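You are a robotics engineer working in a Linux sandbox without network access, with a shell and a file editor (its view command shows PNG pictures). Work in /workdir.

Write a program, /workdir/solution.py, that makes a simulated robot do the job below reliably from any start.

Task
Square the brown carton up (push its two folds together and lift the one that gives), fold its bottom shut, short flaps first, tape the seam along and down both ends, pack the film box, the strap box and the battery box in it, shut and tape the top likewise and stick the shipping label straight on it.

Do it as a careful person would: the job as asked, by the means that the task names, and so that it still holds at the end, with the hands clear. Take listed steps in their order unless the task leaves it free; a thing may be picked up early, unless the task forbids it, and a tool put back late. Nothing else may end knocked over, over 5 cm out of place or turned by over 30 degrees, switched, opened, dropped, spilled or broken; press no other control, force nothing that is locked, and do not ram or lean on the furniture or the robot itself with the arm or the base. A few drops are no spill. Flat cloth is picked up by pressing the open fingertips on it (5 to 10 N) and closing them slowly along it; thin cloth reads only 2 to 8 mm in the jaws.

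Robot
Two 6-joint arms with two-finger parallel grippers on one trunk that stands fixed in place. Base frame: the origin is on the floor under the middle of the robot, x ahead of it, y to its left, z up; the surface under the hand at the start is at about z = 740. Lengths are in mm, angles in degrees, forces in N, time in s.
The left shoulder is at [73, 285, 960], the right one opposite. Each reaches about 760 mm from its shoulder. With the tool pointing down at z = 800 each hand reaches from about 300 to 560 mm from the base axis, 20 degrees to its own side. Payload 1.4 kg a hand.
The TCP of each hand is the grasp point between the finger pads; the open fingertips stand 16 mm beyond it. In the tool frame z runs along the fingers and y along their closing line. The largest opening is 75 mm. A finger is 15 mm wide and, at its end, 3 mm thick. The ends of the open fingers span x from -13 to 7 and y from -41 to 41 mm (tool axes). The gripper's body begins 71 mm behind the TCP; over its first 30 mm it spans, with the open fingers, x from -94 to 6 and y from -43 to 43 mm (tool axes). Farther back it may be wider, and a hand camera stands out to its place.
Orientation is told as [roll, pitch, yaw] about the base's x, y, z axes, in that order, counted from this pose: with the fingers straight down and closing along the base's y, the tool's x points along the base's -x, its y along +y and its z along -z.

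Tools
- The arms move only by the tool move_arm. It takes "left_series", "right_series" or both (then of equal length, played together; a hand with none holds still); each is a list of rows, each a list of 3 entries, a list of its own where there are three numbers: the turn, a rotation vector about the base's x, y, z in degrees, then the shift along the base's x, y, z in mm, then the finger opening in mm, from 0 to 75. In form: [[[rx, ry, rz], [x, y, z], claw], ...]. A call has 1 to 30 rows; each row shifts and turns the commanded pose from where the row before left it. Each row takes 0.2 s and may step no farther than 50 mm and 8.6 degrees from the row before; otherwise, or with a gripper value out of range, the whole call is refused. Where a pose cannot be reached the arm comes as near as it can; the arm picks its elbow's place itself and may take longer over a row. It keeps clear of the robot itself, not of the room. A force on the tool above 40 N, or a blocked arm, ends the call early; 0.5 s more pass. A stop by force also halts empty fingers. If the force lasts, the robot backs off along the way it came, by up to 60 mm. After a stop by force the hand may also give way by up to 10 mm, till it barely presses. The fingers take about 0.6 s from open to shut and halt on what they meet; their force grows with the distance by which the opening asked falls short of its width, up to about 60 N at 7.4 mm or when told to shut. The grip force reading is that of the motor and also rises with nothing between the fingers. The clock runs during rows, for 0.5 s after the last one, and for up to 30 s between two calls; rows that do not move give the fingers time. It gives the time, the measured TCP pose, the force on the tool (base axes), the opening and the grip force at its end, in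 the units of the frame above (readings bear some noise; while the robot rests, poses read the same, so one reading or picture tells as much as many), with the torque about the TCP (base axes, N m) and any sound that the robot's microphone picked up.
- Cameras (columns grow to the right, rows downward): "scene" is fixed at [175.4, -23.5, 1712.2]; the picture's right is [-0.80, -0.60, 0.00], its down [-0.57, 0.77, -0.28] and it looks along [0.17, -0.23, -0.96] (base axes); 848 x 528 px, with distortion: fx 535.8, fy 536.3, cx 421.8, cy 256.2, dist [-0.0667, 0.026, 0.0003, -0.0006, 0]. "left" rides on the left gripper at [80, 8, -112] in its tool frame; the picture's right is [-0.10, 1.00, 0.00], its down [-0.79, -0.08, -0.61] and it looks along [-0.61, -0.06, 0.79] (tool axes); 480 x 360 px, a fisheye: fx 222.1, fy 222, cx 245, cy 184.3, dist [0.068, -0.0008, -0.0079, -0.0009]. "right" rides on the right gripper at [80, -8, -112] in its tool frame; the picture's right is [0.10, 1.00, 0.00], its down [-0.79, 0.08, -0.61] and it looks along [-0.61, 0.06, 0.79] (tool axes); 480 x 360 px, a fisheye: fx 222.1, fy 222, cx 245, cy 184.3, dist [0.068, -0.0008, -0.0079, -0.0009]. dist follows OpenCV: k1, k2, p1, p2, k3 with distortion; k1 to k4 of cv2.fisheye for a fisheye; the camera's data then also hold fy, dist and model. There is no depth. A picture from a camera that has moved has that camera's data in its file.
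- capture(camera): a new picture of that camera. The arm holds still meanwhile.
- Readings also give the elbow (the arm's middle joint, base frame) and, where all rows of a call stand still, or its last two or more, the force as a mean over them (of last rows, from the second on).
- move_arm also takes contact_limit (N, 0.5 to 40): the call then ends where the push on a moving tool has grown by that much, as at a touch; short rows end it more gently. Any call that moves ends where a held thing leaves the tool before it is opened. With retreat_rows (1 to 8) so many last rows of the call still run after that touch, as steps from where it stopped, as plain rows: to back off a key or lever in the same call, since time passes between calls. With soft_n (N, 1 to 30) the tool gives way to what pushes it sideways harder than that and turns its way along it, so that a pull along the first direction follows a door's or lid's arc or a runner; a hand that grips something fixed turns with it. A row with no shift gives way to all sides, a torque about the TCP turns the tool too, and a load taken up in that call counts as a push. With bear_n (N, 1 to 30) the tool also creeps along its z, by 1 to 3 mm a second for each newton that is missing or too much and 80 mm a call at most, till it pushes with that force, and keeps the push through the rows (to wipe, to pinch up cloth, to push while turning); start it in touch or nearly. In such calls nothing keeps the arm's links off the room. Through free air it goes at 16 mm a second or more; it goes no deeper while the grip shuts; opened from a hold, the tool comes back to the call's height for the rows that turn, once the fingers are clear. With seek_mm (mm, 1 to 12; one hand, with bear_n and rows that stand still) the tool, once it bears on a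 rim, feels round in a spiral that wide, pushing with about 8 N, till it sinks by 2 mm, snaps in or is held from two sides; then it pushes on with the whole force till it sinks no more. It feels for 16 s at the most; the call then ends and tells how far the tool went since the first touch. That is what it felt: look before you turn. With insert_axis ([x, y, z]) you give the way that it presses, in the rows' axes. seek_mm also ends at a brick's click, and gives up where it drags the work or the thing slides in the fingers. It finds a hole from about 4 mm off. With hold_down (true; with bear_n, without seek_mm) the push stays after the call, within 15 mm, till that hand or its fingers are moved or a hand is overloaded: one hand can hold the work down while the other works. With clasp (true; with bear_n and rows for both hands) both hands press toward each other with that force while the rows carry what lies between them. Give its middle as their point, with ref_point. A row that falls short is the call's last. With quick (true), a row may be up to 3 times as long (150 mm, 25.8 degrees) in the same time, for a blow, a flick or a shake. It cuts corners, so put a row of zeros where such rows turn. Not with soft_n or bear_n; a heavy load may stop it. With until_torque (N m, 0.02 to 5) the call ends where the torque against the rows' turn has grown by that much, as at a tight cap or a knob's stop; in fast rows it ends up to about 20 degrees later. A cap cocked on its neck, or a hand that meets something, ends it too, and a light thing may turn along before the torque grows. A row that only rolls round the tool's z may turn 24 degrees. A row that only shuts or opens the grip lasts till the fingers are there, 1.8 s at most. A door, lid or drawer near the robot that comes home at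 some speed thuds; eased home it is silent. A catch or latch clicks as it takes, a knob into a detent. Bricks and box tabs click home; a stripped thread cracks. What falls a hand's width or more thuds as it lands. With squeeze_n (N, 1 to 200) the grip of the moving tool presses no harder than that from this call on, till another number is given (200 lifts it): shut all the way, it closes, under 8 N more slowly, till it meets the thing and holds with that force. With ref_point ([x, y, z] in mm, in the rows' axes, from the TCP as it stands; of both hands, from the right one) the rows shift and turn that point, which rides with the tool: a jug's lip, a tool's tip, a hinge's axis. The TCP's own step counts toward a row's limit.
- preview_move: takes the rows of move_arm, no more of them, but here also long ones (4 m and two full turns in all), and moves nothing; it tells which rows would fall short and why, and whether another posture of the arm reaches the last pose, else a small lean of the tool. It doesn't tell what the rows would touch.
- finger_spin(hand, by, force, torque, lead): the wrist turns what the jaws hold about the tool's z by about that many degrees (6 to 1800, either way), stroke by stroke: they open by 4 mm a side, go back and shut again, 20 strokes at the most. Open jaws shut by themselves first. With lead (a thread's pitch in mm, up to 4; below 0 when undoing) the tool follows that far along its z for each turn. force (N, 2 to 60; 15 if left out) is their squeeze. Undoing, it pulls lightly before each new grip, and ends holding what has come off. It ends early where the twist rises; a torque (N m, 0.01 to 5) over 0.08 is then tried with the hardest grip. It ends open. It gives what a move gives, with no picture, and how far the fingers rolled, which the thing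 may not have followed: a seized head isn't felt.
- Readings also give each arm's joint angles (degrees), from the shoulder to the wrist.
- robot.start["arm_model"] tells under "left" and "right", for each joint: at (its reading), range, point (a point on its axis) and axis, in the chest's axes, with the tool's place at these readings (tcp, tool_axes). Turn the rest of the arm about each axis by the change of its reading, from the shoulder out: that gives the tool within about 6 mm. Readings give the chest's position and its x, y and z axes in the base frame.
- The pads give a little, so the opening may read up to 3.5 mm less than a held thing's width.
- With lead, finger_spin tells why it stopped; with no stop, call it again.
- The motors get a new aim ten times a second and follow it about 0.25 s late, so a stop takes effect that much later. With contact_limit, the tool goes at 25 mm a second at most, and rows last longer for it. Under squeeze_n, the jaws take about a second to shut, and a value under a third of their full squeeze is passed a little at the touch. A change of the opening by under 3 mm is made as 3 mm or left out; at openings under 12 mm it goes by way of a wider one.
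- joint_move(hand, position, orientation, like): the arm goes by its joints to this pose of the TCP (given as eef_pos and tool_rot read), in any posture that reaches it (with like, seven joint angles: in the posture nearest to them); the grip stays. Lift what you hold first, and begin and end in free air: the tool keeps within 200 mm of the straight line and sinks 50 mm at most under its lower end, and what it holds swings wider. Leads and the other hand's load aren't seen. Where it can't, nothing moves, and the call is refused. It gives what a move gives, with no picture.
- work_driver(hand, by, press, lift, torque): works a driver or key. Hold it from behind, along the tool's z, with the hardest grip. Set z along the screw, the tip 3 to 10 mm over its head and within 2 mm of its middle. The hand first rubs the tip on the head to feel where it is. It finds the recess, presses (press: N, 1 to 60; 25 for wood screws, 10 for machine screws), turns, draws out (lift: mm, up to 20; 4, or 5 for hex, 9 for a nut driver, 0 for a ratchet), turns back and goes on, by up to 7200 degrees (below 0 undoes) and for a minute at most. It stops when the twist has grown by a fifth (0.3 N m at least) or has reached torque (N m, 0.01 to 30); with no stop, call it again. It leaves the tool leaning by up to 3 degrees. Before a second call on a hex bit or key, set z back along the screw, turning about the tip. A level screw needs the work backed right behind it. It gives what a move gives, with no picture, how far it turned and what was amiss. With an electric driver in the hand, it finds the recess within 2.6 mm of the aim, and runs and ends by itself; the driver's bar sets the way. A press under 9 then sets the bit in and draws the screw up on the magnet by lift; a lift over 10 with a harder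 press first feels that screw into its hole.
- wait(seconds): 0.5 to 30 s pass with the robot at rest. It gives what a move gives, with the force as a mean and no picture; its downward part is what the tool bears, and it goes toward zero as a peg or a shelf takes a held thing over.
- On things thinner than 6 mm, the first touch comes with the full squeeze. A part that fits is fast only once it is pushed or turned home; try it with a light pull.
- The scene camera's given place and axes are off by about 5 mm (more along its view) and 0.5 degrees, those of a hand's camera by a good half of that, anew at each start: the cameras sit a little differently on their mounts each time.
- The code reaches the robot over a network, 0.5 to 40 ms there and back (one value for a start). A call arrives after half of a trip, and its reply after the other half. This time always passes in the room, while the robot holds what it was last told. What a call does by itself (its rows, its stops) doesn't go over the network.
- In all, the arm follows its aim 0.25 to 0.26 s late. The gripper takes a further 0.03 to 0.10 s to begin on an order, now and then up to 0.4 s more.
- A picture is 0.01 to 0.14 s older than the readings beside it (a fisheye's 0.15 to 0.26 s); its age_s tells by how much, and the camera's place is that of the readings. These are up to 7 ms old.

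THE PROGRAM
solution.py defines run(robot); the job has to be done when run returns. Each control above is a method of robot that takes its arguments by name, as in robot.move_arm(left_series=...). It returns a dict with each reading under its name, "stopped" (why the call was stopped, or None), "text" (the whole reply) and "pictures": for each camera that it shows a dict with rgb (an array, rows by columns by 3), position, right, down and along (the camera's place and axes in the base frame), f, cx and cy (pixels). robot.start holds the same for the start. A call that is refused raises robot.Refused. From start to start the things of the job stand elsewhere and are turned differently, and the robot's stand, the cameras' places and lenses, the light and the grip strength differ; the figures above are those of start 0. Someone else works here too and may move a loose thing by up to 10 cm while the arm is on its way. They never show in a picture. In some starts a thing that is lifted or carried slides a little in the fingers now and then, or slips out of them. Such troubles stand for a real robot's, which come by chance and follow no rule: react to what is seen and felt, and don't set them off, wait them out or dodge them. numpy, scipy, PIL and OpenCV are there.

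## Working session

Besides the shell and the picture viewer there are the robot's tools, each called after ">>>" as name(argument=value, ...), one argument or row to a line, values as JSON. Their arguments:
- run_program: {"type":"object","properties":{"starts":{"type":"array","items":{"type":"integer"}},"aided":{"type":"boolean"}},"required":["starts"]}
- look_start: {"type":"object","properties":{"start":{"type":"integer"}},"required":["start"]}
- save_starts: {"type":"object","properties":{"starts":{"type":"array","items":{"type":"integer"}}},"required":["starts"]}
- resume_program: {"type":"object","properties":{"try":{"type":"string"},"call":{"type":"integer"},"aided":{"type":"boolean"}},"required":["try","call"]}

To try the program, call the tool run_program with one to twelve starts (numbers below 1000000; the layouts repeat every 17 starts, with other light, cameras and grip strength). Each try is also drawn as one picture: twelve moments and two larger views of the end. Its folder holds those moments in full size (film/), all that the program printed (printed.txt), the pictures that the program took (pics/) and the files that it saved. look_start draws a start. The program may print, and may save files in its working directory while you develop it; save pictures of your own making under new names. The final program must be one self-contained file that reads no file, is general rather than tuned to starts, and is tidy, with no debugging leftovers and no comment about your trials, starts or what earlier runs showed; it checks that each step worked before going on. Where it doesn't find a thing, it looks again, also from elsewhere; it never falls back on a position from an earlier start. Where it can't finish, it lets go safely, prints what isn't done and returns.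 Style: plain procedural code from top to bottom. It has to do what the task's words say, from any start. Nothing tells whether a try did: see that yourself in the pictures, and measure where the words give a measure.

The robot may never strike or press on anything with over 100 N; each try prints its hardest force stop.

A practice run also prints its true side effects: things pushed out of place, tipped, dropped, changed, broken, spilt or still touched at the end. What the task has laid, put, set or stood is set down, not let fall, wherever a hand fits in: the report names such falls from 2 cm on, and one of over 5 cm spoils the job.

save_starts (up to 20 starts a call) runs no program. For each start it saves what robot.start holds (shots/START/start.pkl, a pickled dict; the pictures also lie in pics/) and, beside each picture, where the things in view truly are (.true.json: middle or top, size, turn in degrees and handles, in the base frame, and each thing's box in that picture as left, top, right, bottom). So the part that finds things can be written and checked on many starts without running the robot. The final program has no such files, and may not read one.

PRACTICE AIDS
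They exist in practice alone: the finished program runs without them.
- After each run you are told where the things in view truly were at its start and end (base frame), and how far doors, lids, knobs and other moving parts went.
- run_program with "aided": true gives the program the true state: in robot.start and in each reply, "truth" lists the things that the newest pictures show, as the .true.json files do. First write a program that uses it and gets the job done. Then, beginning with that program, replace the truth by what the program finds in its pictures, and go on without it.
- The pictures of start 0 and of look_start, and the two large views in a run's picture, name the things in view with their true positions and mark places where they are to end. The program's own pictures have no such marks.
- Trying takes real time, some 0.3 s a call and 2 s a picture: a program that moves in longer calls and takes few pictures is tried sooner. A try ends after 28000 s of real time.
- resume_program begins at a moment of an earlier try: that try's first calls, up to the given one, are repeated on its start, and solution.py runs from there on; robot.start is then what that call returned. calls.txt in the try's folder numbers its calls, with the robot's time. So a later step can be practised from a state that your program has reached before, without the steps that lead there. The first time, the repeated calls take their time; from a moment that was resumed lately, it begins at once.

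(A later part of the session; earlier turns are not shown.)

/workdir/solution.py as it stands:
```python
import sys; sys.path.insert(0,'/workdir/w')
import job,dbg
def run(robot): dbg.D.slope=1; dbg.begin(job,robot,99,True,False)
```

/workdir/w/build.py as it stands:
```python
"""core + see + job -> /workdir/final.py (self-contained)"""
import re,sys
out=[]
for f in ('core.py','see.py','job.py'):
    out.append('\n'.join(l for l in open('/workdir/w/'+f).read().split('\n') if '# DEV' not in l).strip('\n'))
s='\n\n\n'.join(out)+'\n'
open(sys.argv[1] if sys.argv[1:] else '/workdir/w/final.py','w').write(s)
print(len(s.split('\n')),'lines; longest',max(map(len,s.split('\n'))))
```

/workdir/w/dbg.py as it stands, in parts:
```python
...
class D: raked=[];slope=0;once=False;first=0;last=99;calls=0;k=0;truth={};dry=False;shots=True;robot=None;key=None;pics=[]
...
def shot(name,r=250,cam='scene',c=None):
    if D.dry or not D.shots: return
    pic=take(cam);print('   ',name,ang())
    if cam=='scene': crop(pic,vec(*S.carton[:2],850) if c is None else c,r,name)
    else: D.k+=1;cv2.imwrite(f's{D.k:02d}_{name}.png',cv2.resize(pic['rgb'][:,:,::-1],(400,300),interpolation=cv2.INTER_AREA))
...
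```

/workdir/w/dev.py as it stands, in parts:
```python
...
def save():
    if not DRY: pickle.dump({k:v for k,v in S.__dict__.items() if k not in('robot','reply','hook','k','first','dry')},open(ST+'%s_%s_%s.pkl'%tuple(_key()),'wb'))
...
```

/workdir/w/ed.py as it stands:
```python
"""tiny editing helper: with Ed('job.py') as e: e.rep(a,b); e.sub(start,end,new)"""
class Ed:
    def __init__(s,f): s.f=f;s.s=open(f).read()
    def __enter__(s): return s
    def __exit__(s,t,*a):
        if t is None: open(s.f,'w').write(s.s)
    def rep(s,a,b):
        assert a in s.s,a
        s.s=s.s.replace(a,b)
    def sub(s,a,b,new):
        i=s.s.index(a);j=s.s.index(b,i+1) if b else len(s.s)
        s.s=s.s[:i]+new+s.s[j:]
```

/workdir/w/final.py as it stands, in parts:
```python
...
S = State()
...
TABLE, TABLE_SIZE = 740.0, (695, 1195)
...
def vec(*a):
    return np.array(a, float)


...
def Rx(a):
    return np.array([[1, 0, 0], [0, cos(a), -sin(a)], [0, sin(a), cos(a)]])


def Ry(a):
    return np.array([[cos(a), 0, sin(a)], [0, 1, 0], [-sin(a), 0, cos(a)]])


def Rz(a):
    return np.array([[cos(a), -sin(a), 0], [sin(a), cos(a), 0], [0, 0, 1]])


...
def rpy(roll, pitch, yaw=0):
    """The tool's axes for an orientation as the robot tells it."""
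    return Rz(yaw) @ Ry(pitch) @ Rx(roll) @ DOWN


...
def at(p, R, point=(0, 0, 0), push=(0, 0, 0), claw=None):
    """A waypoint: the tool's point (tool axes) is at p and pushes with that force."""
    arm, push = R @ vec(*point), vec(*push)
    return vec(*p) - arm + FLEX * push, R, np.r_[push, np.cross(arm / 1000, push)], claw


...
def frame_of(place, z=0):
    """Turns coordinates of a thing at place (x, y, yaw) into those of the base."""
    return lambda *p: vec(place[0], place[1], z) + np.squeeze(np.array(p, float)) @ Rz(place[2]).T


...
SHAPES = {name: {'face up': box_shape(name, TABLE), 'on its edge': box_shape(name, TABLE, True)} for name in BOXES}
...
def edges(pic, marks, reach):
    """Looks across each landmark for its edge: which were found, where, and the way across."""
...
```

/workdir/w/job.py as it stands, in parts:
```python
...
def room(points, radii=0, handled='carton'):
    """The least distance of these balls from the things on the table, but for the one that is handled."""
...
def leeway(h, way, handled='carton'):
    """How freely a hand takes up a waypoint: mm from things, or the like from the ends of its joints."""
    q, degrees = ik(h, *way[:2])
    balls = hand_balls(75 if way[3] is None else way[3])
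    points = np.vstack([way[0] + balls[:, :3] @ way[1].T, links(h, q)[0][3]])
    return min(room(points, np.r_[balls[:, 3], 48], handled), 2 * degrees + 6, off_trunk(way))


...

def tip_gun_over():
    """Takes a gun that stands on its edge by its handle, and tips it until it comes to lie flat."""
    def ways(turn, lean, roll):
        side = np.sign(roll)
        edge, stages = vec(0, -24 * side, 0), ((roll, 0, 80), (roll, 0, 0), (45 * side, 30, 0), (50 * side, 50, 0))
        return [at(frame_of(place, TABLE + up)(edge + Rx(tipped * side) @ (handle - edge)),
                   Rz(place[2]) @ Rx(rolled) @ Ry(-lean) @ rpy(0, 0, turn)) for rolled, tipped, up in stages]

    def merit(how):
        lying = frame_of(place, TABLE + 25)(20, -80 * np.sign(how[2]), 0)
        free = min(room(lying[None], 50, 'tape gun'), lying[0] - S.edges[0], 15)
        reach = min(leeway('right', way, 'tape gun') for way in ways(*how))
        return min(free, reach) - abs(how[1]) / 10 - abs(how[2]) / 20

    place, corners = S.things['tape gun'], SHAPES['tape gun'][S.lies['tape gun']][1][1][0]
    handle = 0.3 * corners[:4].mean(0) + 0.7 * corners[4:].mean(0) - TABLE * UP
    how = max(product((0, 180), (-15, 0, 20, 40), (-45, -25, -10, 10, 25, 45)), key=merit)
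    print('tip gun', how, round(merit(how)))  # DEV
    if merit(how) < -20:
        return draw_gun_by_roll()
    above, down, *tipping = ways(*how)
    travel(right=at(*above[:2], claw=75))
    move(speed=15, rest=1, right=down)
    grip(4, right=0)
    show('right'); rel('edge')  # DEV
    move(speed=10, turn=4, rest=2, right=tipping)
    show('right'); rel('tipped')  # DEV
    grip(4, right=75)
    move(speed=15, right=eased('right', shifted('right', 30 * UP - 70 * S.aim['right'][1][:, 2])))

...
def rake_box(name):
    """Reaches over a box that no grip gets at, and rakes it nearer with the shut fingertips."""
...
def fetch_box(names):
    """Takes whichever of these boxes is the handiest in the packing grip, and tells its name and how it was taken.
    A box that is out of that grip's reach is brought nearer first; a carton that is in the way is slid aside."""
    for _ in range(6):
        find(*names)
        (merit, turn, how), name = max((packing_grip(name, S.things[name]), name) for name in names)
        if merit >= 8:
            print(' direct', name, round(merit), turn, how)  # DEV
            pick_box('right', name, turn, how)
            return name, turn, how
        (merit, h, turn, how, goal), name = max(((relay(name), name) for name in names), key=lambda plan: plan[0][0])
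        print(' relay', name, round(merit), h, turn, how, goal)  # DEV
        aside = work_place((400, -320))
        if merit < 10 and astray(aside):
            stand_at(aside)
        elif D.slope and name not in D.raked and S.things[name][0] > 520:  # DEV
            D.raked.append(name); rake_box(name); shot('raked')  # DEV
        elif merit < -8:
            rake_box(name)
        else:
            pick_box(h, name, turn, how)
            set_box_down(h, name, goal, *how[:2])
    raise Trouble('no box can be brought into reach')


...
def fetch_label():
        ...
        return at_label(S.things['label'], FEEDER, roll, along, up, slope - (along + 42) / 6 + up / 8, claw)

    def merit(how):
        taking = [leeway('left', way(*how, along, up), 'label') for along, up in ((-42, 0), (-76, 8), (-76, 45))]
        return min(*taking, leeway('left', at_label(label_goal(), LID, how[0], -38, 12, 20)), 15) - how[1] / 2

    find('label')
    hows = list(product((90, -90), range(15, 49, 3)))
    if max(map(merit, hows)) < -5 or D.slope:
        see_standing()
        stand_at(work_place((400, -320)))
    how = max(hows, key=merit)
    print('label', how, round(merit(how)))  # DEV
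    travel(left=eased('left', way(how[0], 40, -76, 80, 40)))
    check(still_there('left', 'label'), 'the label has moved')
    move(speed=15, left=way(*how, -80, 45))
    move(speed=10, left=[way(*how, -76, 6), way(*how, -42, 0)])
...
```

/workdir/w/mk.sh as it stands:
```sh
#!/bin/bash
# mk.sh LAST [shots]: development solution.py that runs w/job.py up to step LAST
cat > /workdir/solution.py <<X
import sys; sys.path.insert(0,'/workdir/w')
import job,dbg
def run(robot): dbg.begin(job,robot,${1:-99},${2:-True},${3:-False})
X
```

View /tmp/v.png

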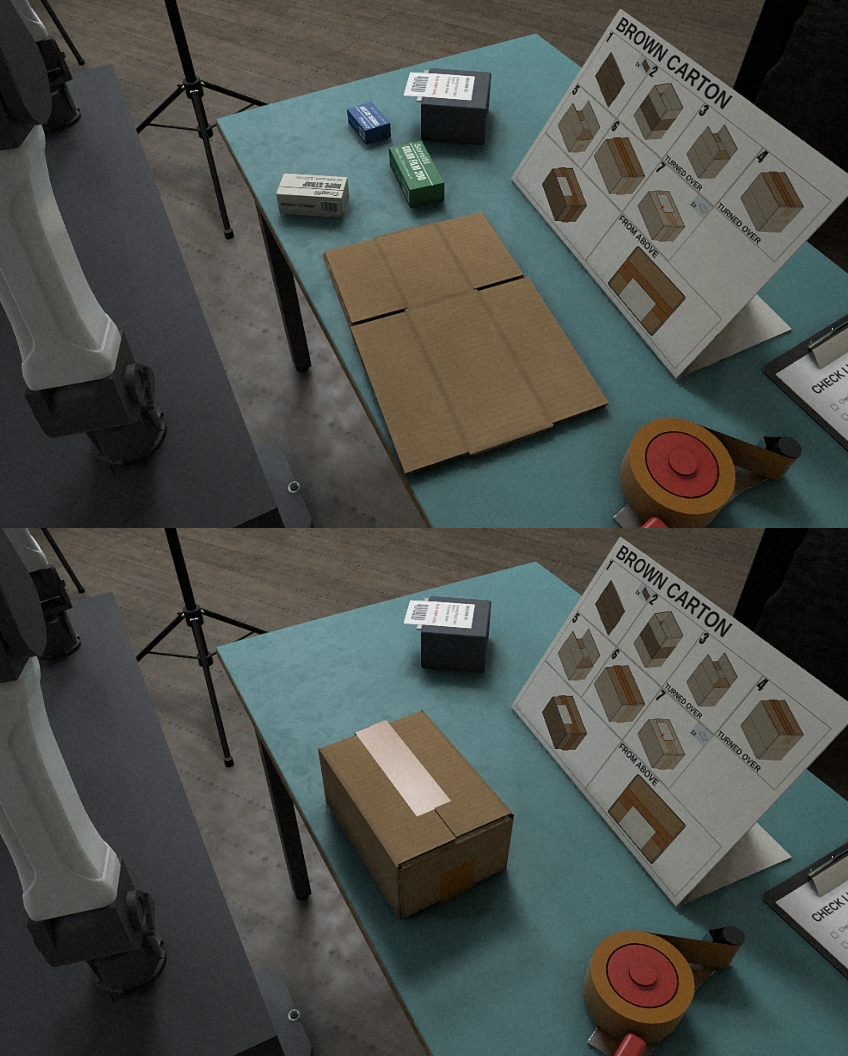

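```bash
cd /workdir/w; python3 - <<'E'
from ed import Ed
with Ed('job.py') as e:
    e.rep("< -5 or D.slope:","< -5:")
    e.rep('''        elif D.slope and name not in D.raked and S.things[name][0] > 520:  # DEV
            D.raked.append(name); rake_box(name); shot('raked')  # DEV
''','')
    e.rep('''    A box that is out of that grip's reach is brought nearer first; a carton that is in the way is slid aside."""''','''    A box that is out of that grip's reach is brought nearer first; a carton that is in the way is slid aside."""''')
E
./mk.sh 19 True False; python3 build.py /workdir/w/final.py; python3 lint.py final.py | grep undefined
```

```text
1985 lines; longest 120
```

>>> resume_program(
  try="129_start423",
  call=566,
  aided=true,
)

```text
start 423: the program ran to its end; ended at 1592 s after 168 calls; force stops 0; side effects: order gun on the floor; picture: runs/130_start423/film.png
truly, at the start (base frame, mm): brown carton middle [510.0, -98.0, 742.0], turned -99.0 degrees; film box middle [684.0, 59.0, 759.0], turned 25.0 degrees; brown carton inside top [466.0, -91.0, 818.0], turned -99.0 degrees; strap box middle [438.0, 132.0, 760.0], turned -30.0 degrees; battery box middle [488.0, 291.0, 755.0], turned -56.0 degrees; shipping label middle [651.0, 192.0, 815.0], turned -80.0 degrees; brown carton back bottom flap middle [398.0, -232.0, 751.0], turned to 0.0 degrees (shut 90.0, open 0.0); brown carton front bottom flap middle [422.0, -84.0, 742.0], turned to 0.0 degrees (shut 90.0, open 0.0); brown carton left bottom flap middle [432.0, -50.0, 748.0], turned to 0.0 degrees (shut 90.0, open 0.0); brown carton right bottom flap middle [397.0, -268.0, 744.0], turned to -0.0 degrees (shut 90.0, open 0.0); brown carton back wall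 middle [486.0, -246.0, 751.0], turned to 178.0 degrees (shut 90.0, open 0.0); brown carton left wall middle [516.0, -64.0, 748.0], turned to 2.0 degrees (shut 90.0, open 0.0); brown carton back top flap middle [574.0, -261.0, 751.0], turned to 0.0 degrees (shut 90.0, open 0.0); brown carton front top flap middle [598.0, -113.0, 742.0], turned to 0.0 degrees (shut 90.0, open 0.0); brown carton left top flap middle [599.0, -77.0, 748.0], turned to 0.0 degrees (shut 90.0, open 0.0)
truly, at the end (base frame, mm): brown carton middle [372.0, -164.0, 792.0], turned 89.0 degrees; shipping label middle [651.0, 192.0, 815.0], turned -80.0 degrees
truly, parts that move: brown carton back bottom flap turns from 90 (shut) to 0 (open) degrees: 0 at the start, -18.9 to 90 on the way, 90 at the end; brown carton front bottom flap turns from 90 (shut) to 0 (open) degrees: 0 at the start, -1.5 to 90.3 on the way, 90 at the end; brown carton left bottom flap turns from 90 (shut) to 0 (open) degrees: 0 at the start, 0 to 156.9 on the way, 89.7 at the end; brown carton right bottom flap turns from 90 (shut) to 0 (open) degrees: -0 at the start, -0 to 159 on the way, 89.7 at the end; brown carton back wall turns from 90 (shut) to 0 (open) degrees: 178 at the start, 45 to 178 on the way, 91 at the end; brown carton left wall turns from 90 (shut) to 0 (open) degrees: 2 at the start, 2 to 135 on the way, 89 at the end; brown carton back top flap turns from 90 (shut) to 0 (open) degrees: 0 at the start, -3.5 to 90.3 on the way, 90.1 at the end; brown carton front top flap turns from 90 (shut) to 0 (open) degrees: 0 at the start, -0.1 to 90.3 on the way, 90.2 at the end
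```

```bash
cd /workdir/w; head -34 /workdir/runs/130_start423/log.txt | cut -c1-160; cd /workdir/runs/130_start423; ls *.png; python3 - <<'E'
from PIL import Image
import glob
f=[x for x in sorted(glob.glob('s*.png')) if any(k in x for k in ('edge','tipped','hang','over','laid'))]
o=Image.new('RGB',(400*3,400*((len(f)+2)//3)))
for i,x in enumerate(f): o.paste(Image.open(x).resize((400,400)),(400*(i%3),400*(i//3)))
o.save('/tmp/v.png');print(f)
E
```

```text
== step 19 call 566 t 1182.7
  see carton scene [447 -184 -1] q0.82 standing  [372 -184 792] 89.0 90
  see tape gun right [456 -449 27] q0.73  true [454 -455 769] 26.0
 r tip[412 -492 752] err[-2 -2 -2][-1 1 -1] F[0 -1 5] w21.8
 l tip[447 -111 853] err[-2 -1 2][0 -1 0] F[0 0 12] w62.2
    hold  babofl=90 batofl=81 bawa=91 frbofl=90 frtofl=82 letofl=89 ribofl=90 ritofl=90 riwa=89 [371 -185 792] 90.0 90
 roller [2 -94 12] [0 0 7] 21.8 1 left [-3 -1 -5] 37
 roller [6 44 14] [-5 -3 -1] 21.8 4 left [-4 -1 -5] 8
    taped  babofl=90 batofl=90 bawa=91 frbofl=90 frtofl=90 lebofl=90 letofl=90 ribofl=90 ritofl=90 [371 -185 792] 90.0 90
heard ['heard: rip', 'heard: rip, rip, rip', 'heard: snap']
STOP row 9 (right hand): the held thing left the tool
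Trying to tape one end of the top: the tape gun has slipped out.
  see tape gun scene [455 -556 99] q0.79 on its roll 
tip gun (180, 0, -25) 14
 r tip[475 -619 769] err[4 0 2][0 0 -1] F[-1 0 4] w39.7
  edge w 39.7 gf 54.6 [469 -620 783] ('[448 -558 791]', 105.0, 93) F [-1 0 4] []
 r tip[440 -616 778] err[2 8 4][3 -1 0] F[6 -6 -2] w39.7
  tipped w 39.7 gf 54.3 [428 -619 788] ('[405 -555 795]', 115.0, 119) F [6 -6 -2] []
STOP ["right hand out of reach, approached as far as the arm can: row 1 (row 1: the arm can't take that pose from this posture; short by 0.0 mm and 4.0 degrees)
  see tape gun scene [912 -314 174] q0.25 face down 
  see tape gun right [403 -246 3] q0.25 on its nose below 
  see tape gun right [904 70 27] q0.25 face down 
  see tape gun left [389 453 50] q0.24 face down below 
  see tape gun left [495 -278 -36] q0.25  
  see tape gun right [402 -239 0] q0.25 on its nose below 
  see tape gun right [469 -206 -139] q0.25 on its roll 
  see tape gun right [419 -183 -34] q0.25 on its nose below 
  see tape gun right [912 59 18] q0.25 face down 
  see tape gun left [346 482 81] q0.25 face down below 
  see tape gun left [892 -495 62] q0.25 face down 
Trying to tape one end of the top: the tape gun is nowhere to be seen.
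  see tape gun scene [912 -314 172] q0.25 face down 
  see tape gun right [400 -241 1] q0.25 on its nose below 
  see tape gun right [469 -206 -139] q0.25 on its roll 
film.png
s01_see.png
s02_hold.png
s03_taped.png
s04_edge.png
s05_tipped.png
['s04_edge.png', 's05_tipped.png']
```

View /tmp/v.png

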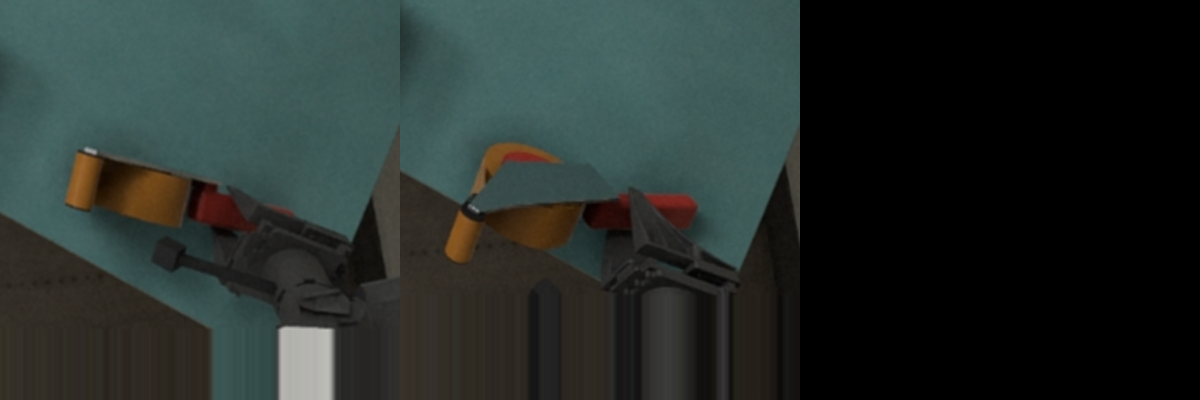

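```bash
cd /workdir/w; python3 - <<'E'
s=open('job.py').read()
a=s.index('def tip_gun_over():');b=s.index("    place, corners = S.things['tape gun'], SHAPES['tape gun'][S.lies['tape gun']][1][1][0]")
new='''def tip_gun_over():
    """Takes a gun that stands on its edge by its handle, and tips it until it comes to lie flat.
    If it would land near the table's edge, it is slid inward first."""
    def landing(roll):
        lying = frame_of(place, TABLE + 25)(20, -80 * np.sign(roll), 0)
        return lying, (vec(S.edges[0] + 90, S.edges[2] + 90, 0) - lying).clip(0)

    def ways(turn, lean, roll):
        side, goal = np.sign(roll), place + landing(roll)[1]
        edge = vec(0, -24 * side, 0)
        stages = ((place, roll, 0, 80), (place, roll, 0, 0), (goal, roll, 0, 0),
                  (goal, 45 * side, 30, 0), (goal, 50 * side, 50, 0))
        return [at(frame_of(where, TABLE + up)(edge + Rx(tipped * side) @ (handle - edge)),
                   Rz(place[2]) @ Rx(rolled) @ Ry(-lean) @ rpy(0, 0, turn)) for where, rolled, tipped, up in stages]

    def merit(how):
        lying, inward = landing(how[2])
        reach = [leeway('right', way, 'tape gun') for way in ways(*how)]
        free = min(room((lying + inward)[None], 50, 'tape gun'), *reach, 15)
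        return free - abs(how[1]) / 10 - abs(how[2]) / 20 - inward.sum() / 20

'''
open('job.py','w').write(s[:a]+new+s[b:])
E
python3 build.py /workdir/w/final.py; python3 lint.py final.py | grep undefined
```

```text
1992 lines; longest 120
```

>>> resume_program(
  try="129_start423",
  call=566,
  aided=true,
)

```text
start 423: the program ran to its end; ended at 1302 s after 58 calls; force stops 0; side effects: none; picture: runs/131_start423/film.png
truly, at the start (base frame, mm): brown carton middle [510.0, -98.0, 742.0], turned -99.0 degrees; film box middle [684.0, 59.0, 759.0], turned 25.0 degrees; brown carton inside top [466.0, -91.0, 818.0], turned -99.0 degrees; strap box middle [438.0, 132.0, 760.0], turned -30.0 degrees; battery box middle [488.0, 291.0, 755.0], turned -56.0 degrees; shipping label middle [651.0, 192.0, 815.0], turned -80.0 degrees; brown carton back bottom flap middle [398.0, -232.0, 751.0], turned to 0.0 degrees (shut 90.0, open 0.0); brown carton front bottom flap middle [422.0, -84.0, 742.0], turned to 0.0 degrees (shut 90.0, open 0.0); brown carton left bottom flap middle [432.0, -50.0, 748.0], turned to 0.0 degrees (shut 90.0, open 0.0); brown carton right bottom flap middle [397.0, -268.0, 744.0], turned to -0.0 degrees (shut 90.0, open 0.0); brown carton back wall middle [486.0, -246.0, 751.0], turned to 178.0 degrees (shut 90.0, open 0.0); brown carton left wall middle [516.0, -64.0, 748.0], turned to 2.0 degrees (shut 90.0, open 0.0); brown carton back top flap middle [574.0, -261.0, 751.0], turned to 0.0 degrees (shut 90.0, open 0.0); brown carton front top flap middle [598.0, -113.0, 742.0], turned to 0.0 degrees (shut 90.0, open 0.0); brown carton left top flap middle [599.0, -77.0, 748.0], turned to 0.0 degrees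 (shut 90.0, open 0.0)
truly, at the end (base frame, mm): brown carton middle [374.0, -184.0, 792.0], turned 88.0 degrees; shipping label middle [651.0, 192.0, 815.0], turned -80.0 degrees
truly, parts that move: brown carton back bottom flap turns from 90 (shut) to 0 (open) degrees: 0 at the start, 0 to 90 on the way, 90 at the end; brown carton front bottom flap turns from 90 (shut) to 0 (open) degrees: 0 at the start, 0 to 90 on the way, 90 at the end; brown carton left bottom flap turns from 90 (shut) to 0 (open) degrees: 0 at the start, 0 to 89.7 on the way, 89.7 at the end; brown carton right bottom flap turns from 90 (shut) to 0 (open) degrees: -0 at the start, -0 to 89.7 on the way, 89.7 at the end; brown carton back wall turns from 90 (shut) to 0 (open) degrees: 178 at the start, 91 to 178 on the way, 91 at the end; brown carton left wall turns from 90 (shut) to 0 (open) degrees: 2 at the start, 2 to 89 on the way, 89 at the end; brown carton back top flap turns from 90 (shut) to 0 (open) degrees: 0 at the start, 0 to 90.2 on the way, 90.1 at the end; brown carton front top flap turns from 90 (shut) to 0 (open) degrees: 0 at the start, 0 to 90.3 on the way, 90.3 at the end
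```

```bash
cd /workdir/w; head -44 /workdir/runs/131_start423/log.txt | cut -c1-160
```

```text
== step 19 call 566 t 1182.7
  see carton scene [447 -184 -1] q0.82 standing  [372 -184 792] 89.0 90
  see tape gun right [456 -449 27] q0.73  true [454 -455 769] 26.0
 r tip[413 -492 752] err[-1 -2 -1][0 1 -1] F[-1 -1 5] w21.8
 l tip[447 -111 853] err[-2 -1 2][0 -1 0] F[0 0 12] w62.2
    hold  babofl=90 batofl=81 bawa=91 frbofl=90 frtofl=81 letofl=89 lewa=89 ribofl=90 ritofl=90 riwa=89 [372 -184 792] 89.0 90
 roller [4 -94 13] [1 -2 7] 21.8 1 left [-4 0 -6] 38
 roller [6 44 14] [-4 -4 0] 21.8 4 left [-4 -1 -5] 8
    taped  babofl=90 batofl=90 bawa=91 frbofl=90 frtofl=90 letofl=90 lewa=89 ribofl=90 ritofl=90 riwa=89 [372 -184 792] 89.0 90
heard ['heard: rip', 'heard: rip, rip, rip', 'heard: snap']
 roller [1 -120 -40] [4 -10 -5] 21.8 1 left [-3 2 3] 49
 roller [7 -120 -20] [-1 -7 -9] 21.8 2 left [-3 1 3] 48
 roller [8 -120 -7] [-1 -7 -9] 21.8 3 left [-3 1 3] 49
 roller [11 -104 23] [1 -2 -10] 21.8 3 left [-2 3 1] 55
 roller [3 -93 12] [-3 -1 5] 21.8 4 left [-3 3 0] 37
 roller [6 47 14] [-4 -4 -1] 21.8 7 left [-3 2 0] 8
    taped  babofl=90 batofl=90 bawa=91 frbofl=90 frtofl=90 letofl=90 lewa=89 ribofl=90 ritofl=90 riwa=89 [374 -184 792] 88.0 90
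heard ['heard: rip', 'heard: rip', 'heard: rip', 'heard: rip', 'heard: rip, rip, rip', 'heard: snap']
== step 20 call 621 t 1290.5
END t 1301.8 calls 624
```

```bash
cd /workdir/w; ls tst*.py drop*.py 2>/dev/null; cat /workdir/runs/108_start57/solution.py; grep -l "def run" *.py | head -20
```

```text
tst1.py
import sys; sys.path.insert(0,'/workdir/w')
from t42 import run
final.py
job.py
job_v1.py
job_v10.py
job_v2.py
job_v3.py
job_v4.py
job_v5.py
job_v6.py
job_v7.py
job_v8.py
sol_tape1.py
sol_tape_ok.py
sol_v10.py
sol_v8.py
sol_v9.py
t35.py
t42.py
t50.py
t52.py
```

```bash
cd /workdir/w; cat t42.py; echo ------; cat t50.py; echo -----; cat t52.py
```

```text
import job,dbg
from job import *
def tidy():
    for k in range(4):
        try: shift_gun(handy(S.gun_home));return True
        except Trouble as t: print('Trying',t);let_go()
def test():
    S.hinge=917;S.carton=vec(410,-150,3)
    tidy()
    for k in range(3):
        try:
            take_gun()
            carry_gun(at_handle(S.things['tape gun'], 60), over_gun(S.things['tape gun']), speed=15)
            carry_gun(at_roller(S.carton+(30,-62,0),-190,(-60,-20,-100)[k],(100,95,105)[k]))
            S.load['right']=None;grip(5,right=26);wait(2);grip(right=60)
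        except Trouble as t:
            print('Trying',t)
            with suppress(Trouble): put_gun_down()
            let_go()
        print('DROP',k)
        if not tidy(): return
def run(robot):
    job.STEPS[2:]=[('test',test)];dbg.begin(job,robot,99,True,True)
------
from job import *
def run(robot):
    start_arms(robot);S.claw['left']=0
    def look(tag):
        for cam in ('scene','left'):
            r=robot.capture(camera=cam);cv2.imwrite(f'z{D.k:02d}_{cam}.png',r['pictures'][cam]['rgb'][:,:,::-1])
            if cam=='scene': print(tag,[(t['name'],t.get('centre'),t.get('yaw'),t.get('tilt')) for t in r['truth'] if 'label' in t['name']])
        D.k+=1;show('left');print(S.reply['left_grasp_force'],S.heard)
    look('grip')
    for d in ((-19,0,5),(-19,0,5),(-40,0,35),(0,0,95)):
        move(speed=8,left=shifted('left',vec(*d)));look(d)
-----
import job,dbg
from job import *
def probe():
    def way(roll, slope, along, up, claw=None):
        return at_label(S.things['label'], FEEDER, roll, along, up, slope, claw)
    def merit(how):
        taking = [leeway('left', way(*how, along, up), 'label') for along, up in ((-42, 0), (-120, 45))]
        return min(*taking, 15) - how[1] / 5
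    find('label');a=S.things['label']
    how = max(((roll, slope) for roll in (90, -90) for slope in (15, 22, 30, 38)), key=merit)
    E={'scene':a}
    for k,w in (('steep',eased('left', way(how[0], 55, -76, 80, 40))),('mid',way(how[0],max(35,how[1]),-85,60,40)),('graze',way(*how,-95,45,40))):
        (travel if k=='steep' else move)(left=w);pic=glance('left');pl,q=spot(pic,'label','face up',a,120,36);E[k]=pl;print(k,round(q,2));cv2.imwrite(k+'.png',overlay(pic,SHAPES['label']['face up'],pl))
        if k=='steep' and abs(pl-a).max()>25: a=S.things['label']=pl
    S.things['label']=b=E['steep']
    t=D.truth['shipping label'];E['true']=vec(*t['centre'][:2],t['yaw']+90)
    move(speed=10, left=[way(*how, -75, 6), way(*how, -26, 0)])
    for along in range(-26,-60,-4):
        move(rest=2, left=way(*how, along, 0, 16));grip(3,left=0);show('left');p=fingertips('left')
        if width('left')<2: break
    print('RES',how,along,{k:int(((p-vec(*e[:2],0))@Rz(e[2]))[0]) for k,e in E.items()})
    move(speed=8, left=[way(*how, -80, 10), way(*how, -120, 45)]);move(speed=15, left=way(*how, -120, 140));park()
    print('RES left',round(spot(take('scene'), 'label', 'face up', S.things['label'], 12, 6)[1],2))
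def run(robot):
    job.STEPS[2:]=[('probe',probe)];dbg.begin(job,robot,2,False,False)
```

```bash
cd /workdir/w; sed -e 's/S.carton+(30,-62,0),-190/vec(max(440,S.edges[0]+130),S.edges[2]+480,3),-190/' -e 's/(-60,-20,-100)\[k\]/(-60,-20,-100,-40)[k]/' -e 's/(100,95,105)\[k\]/(100,95,105,110)[k]/' -e 's/for k in range(3)/for k in range(4)/' -e 's/vec(410,-150,3)/vec(410,-100,3)/' t42.py > t97.py; cat t97.py | sed -n 7,16p; printf "import sys; sys.path.insert(0,'/workdir/w')\nfrom t97 import run\n" > /workdir/solution.py
```

```text
def test():
    S.hinge=917;S.carton=vec(410,-100,3)
    tidy()
    for k in range(4):
        try:
            take_gun()
            carry_gun(at_handle(S.things['tape gun'], 60), over_gun(S.things['tape gun']), speed=15)
            carry_gun(at_roller(vec(max(440,S.edges[0]+130),S.edges[2]+480,3),-190,(-60,-20,-100,-40)[k],(100,95,105,110)[k]))
            S.load['right']=None;grip(5,right=26);wait(2);grip(right=60)
        except Trouble as t:
```

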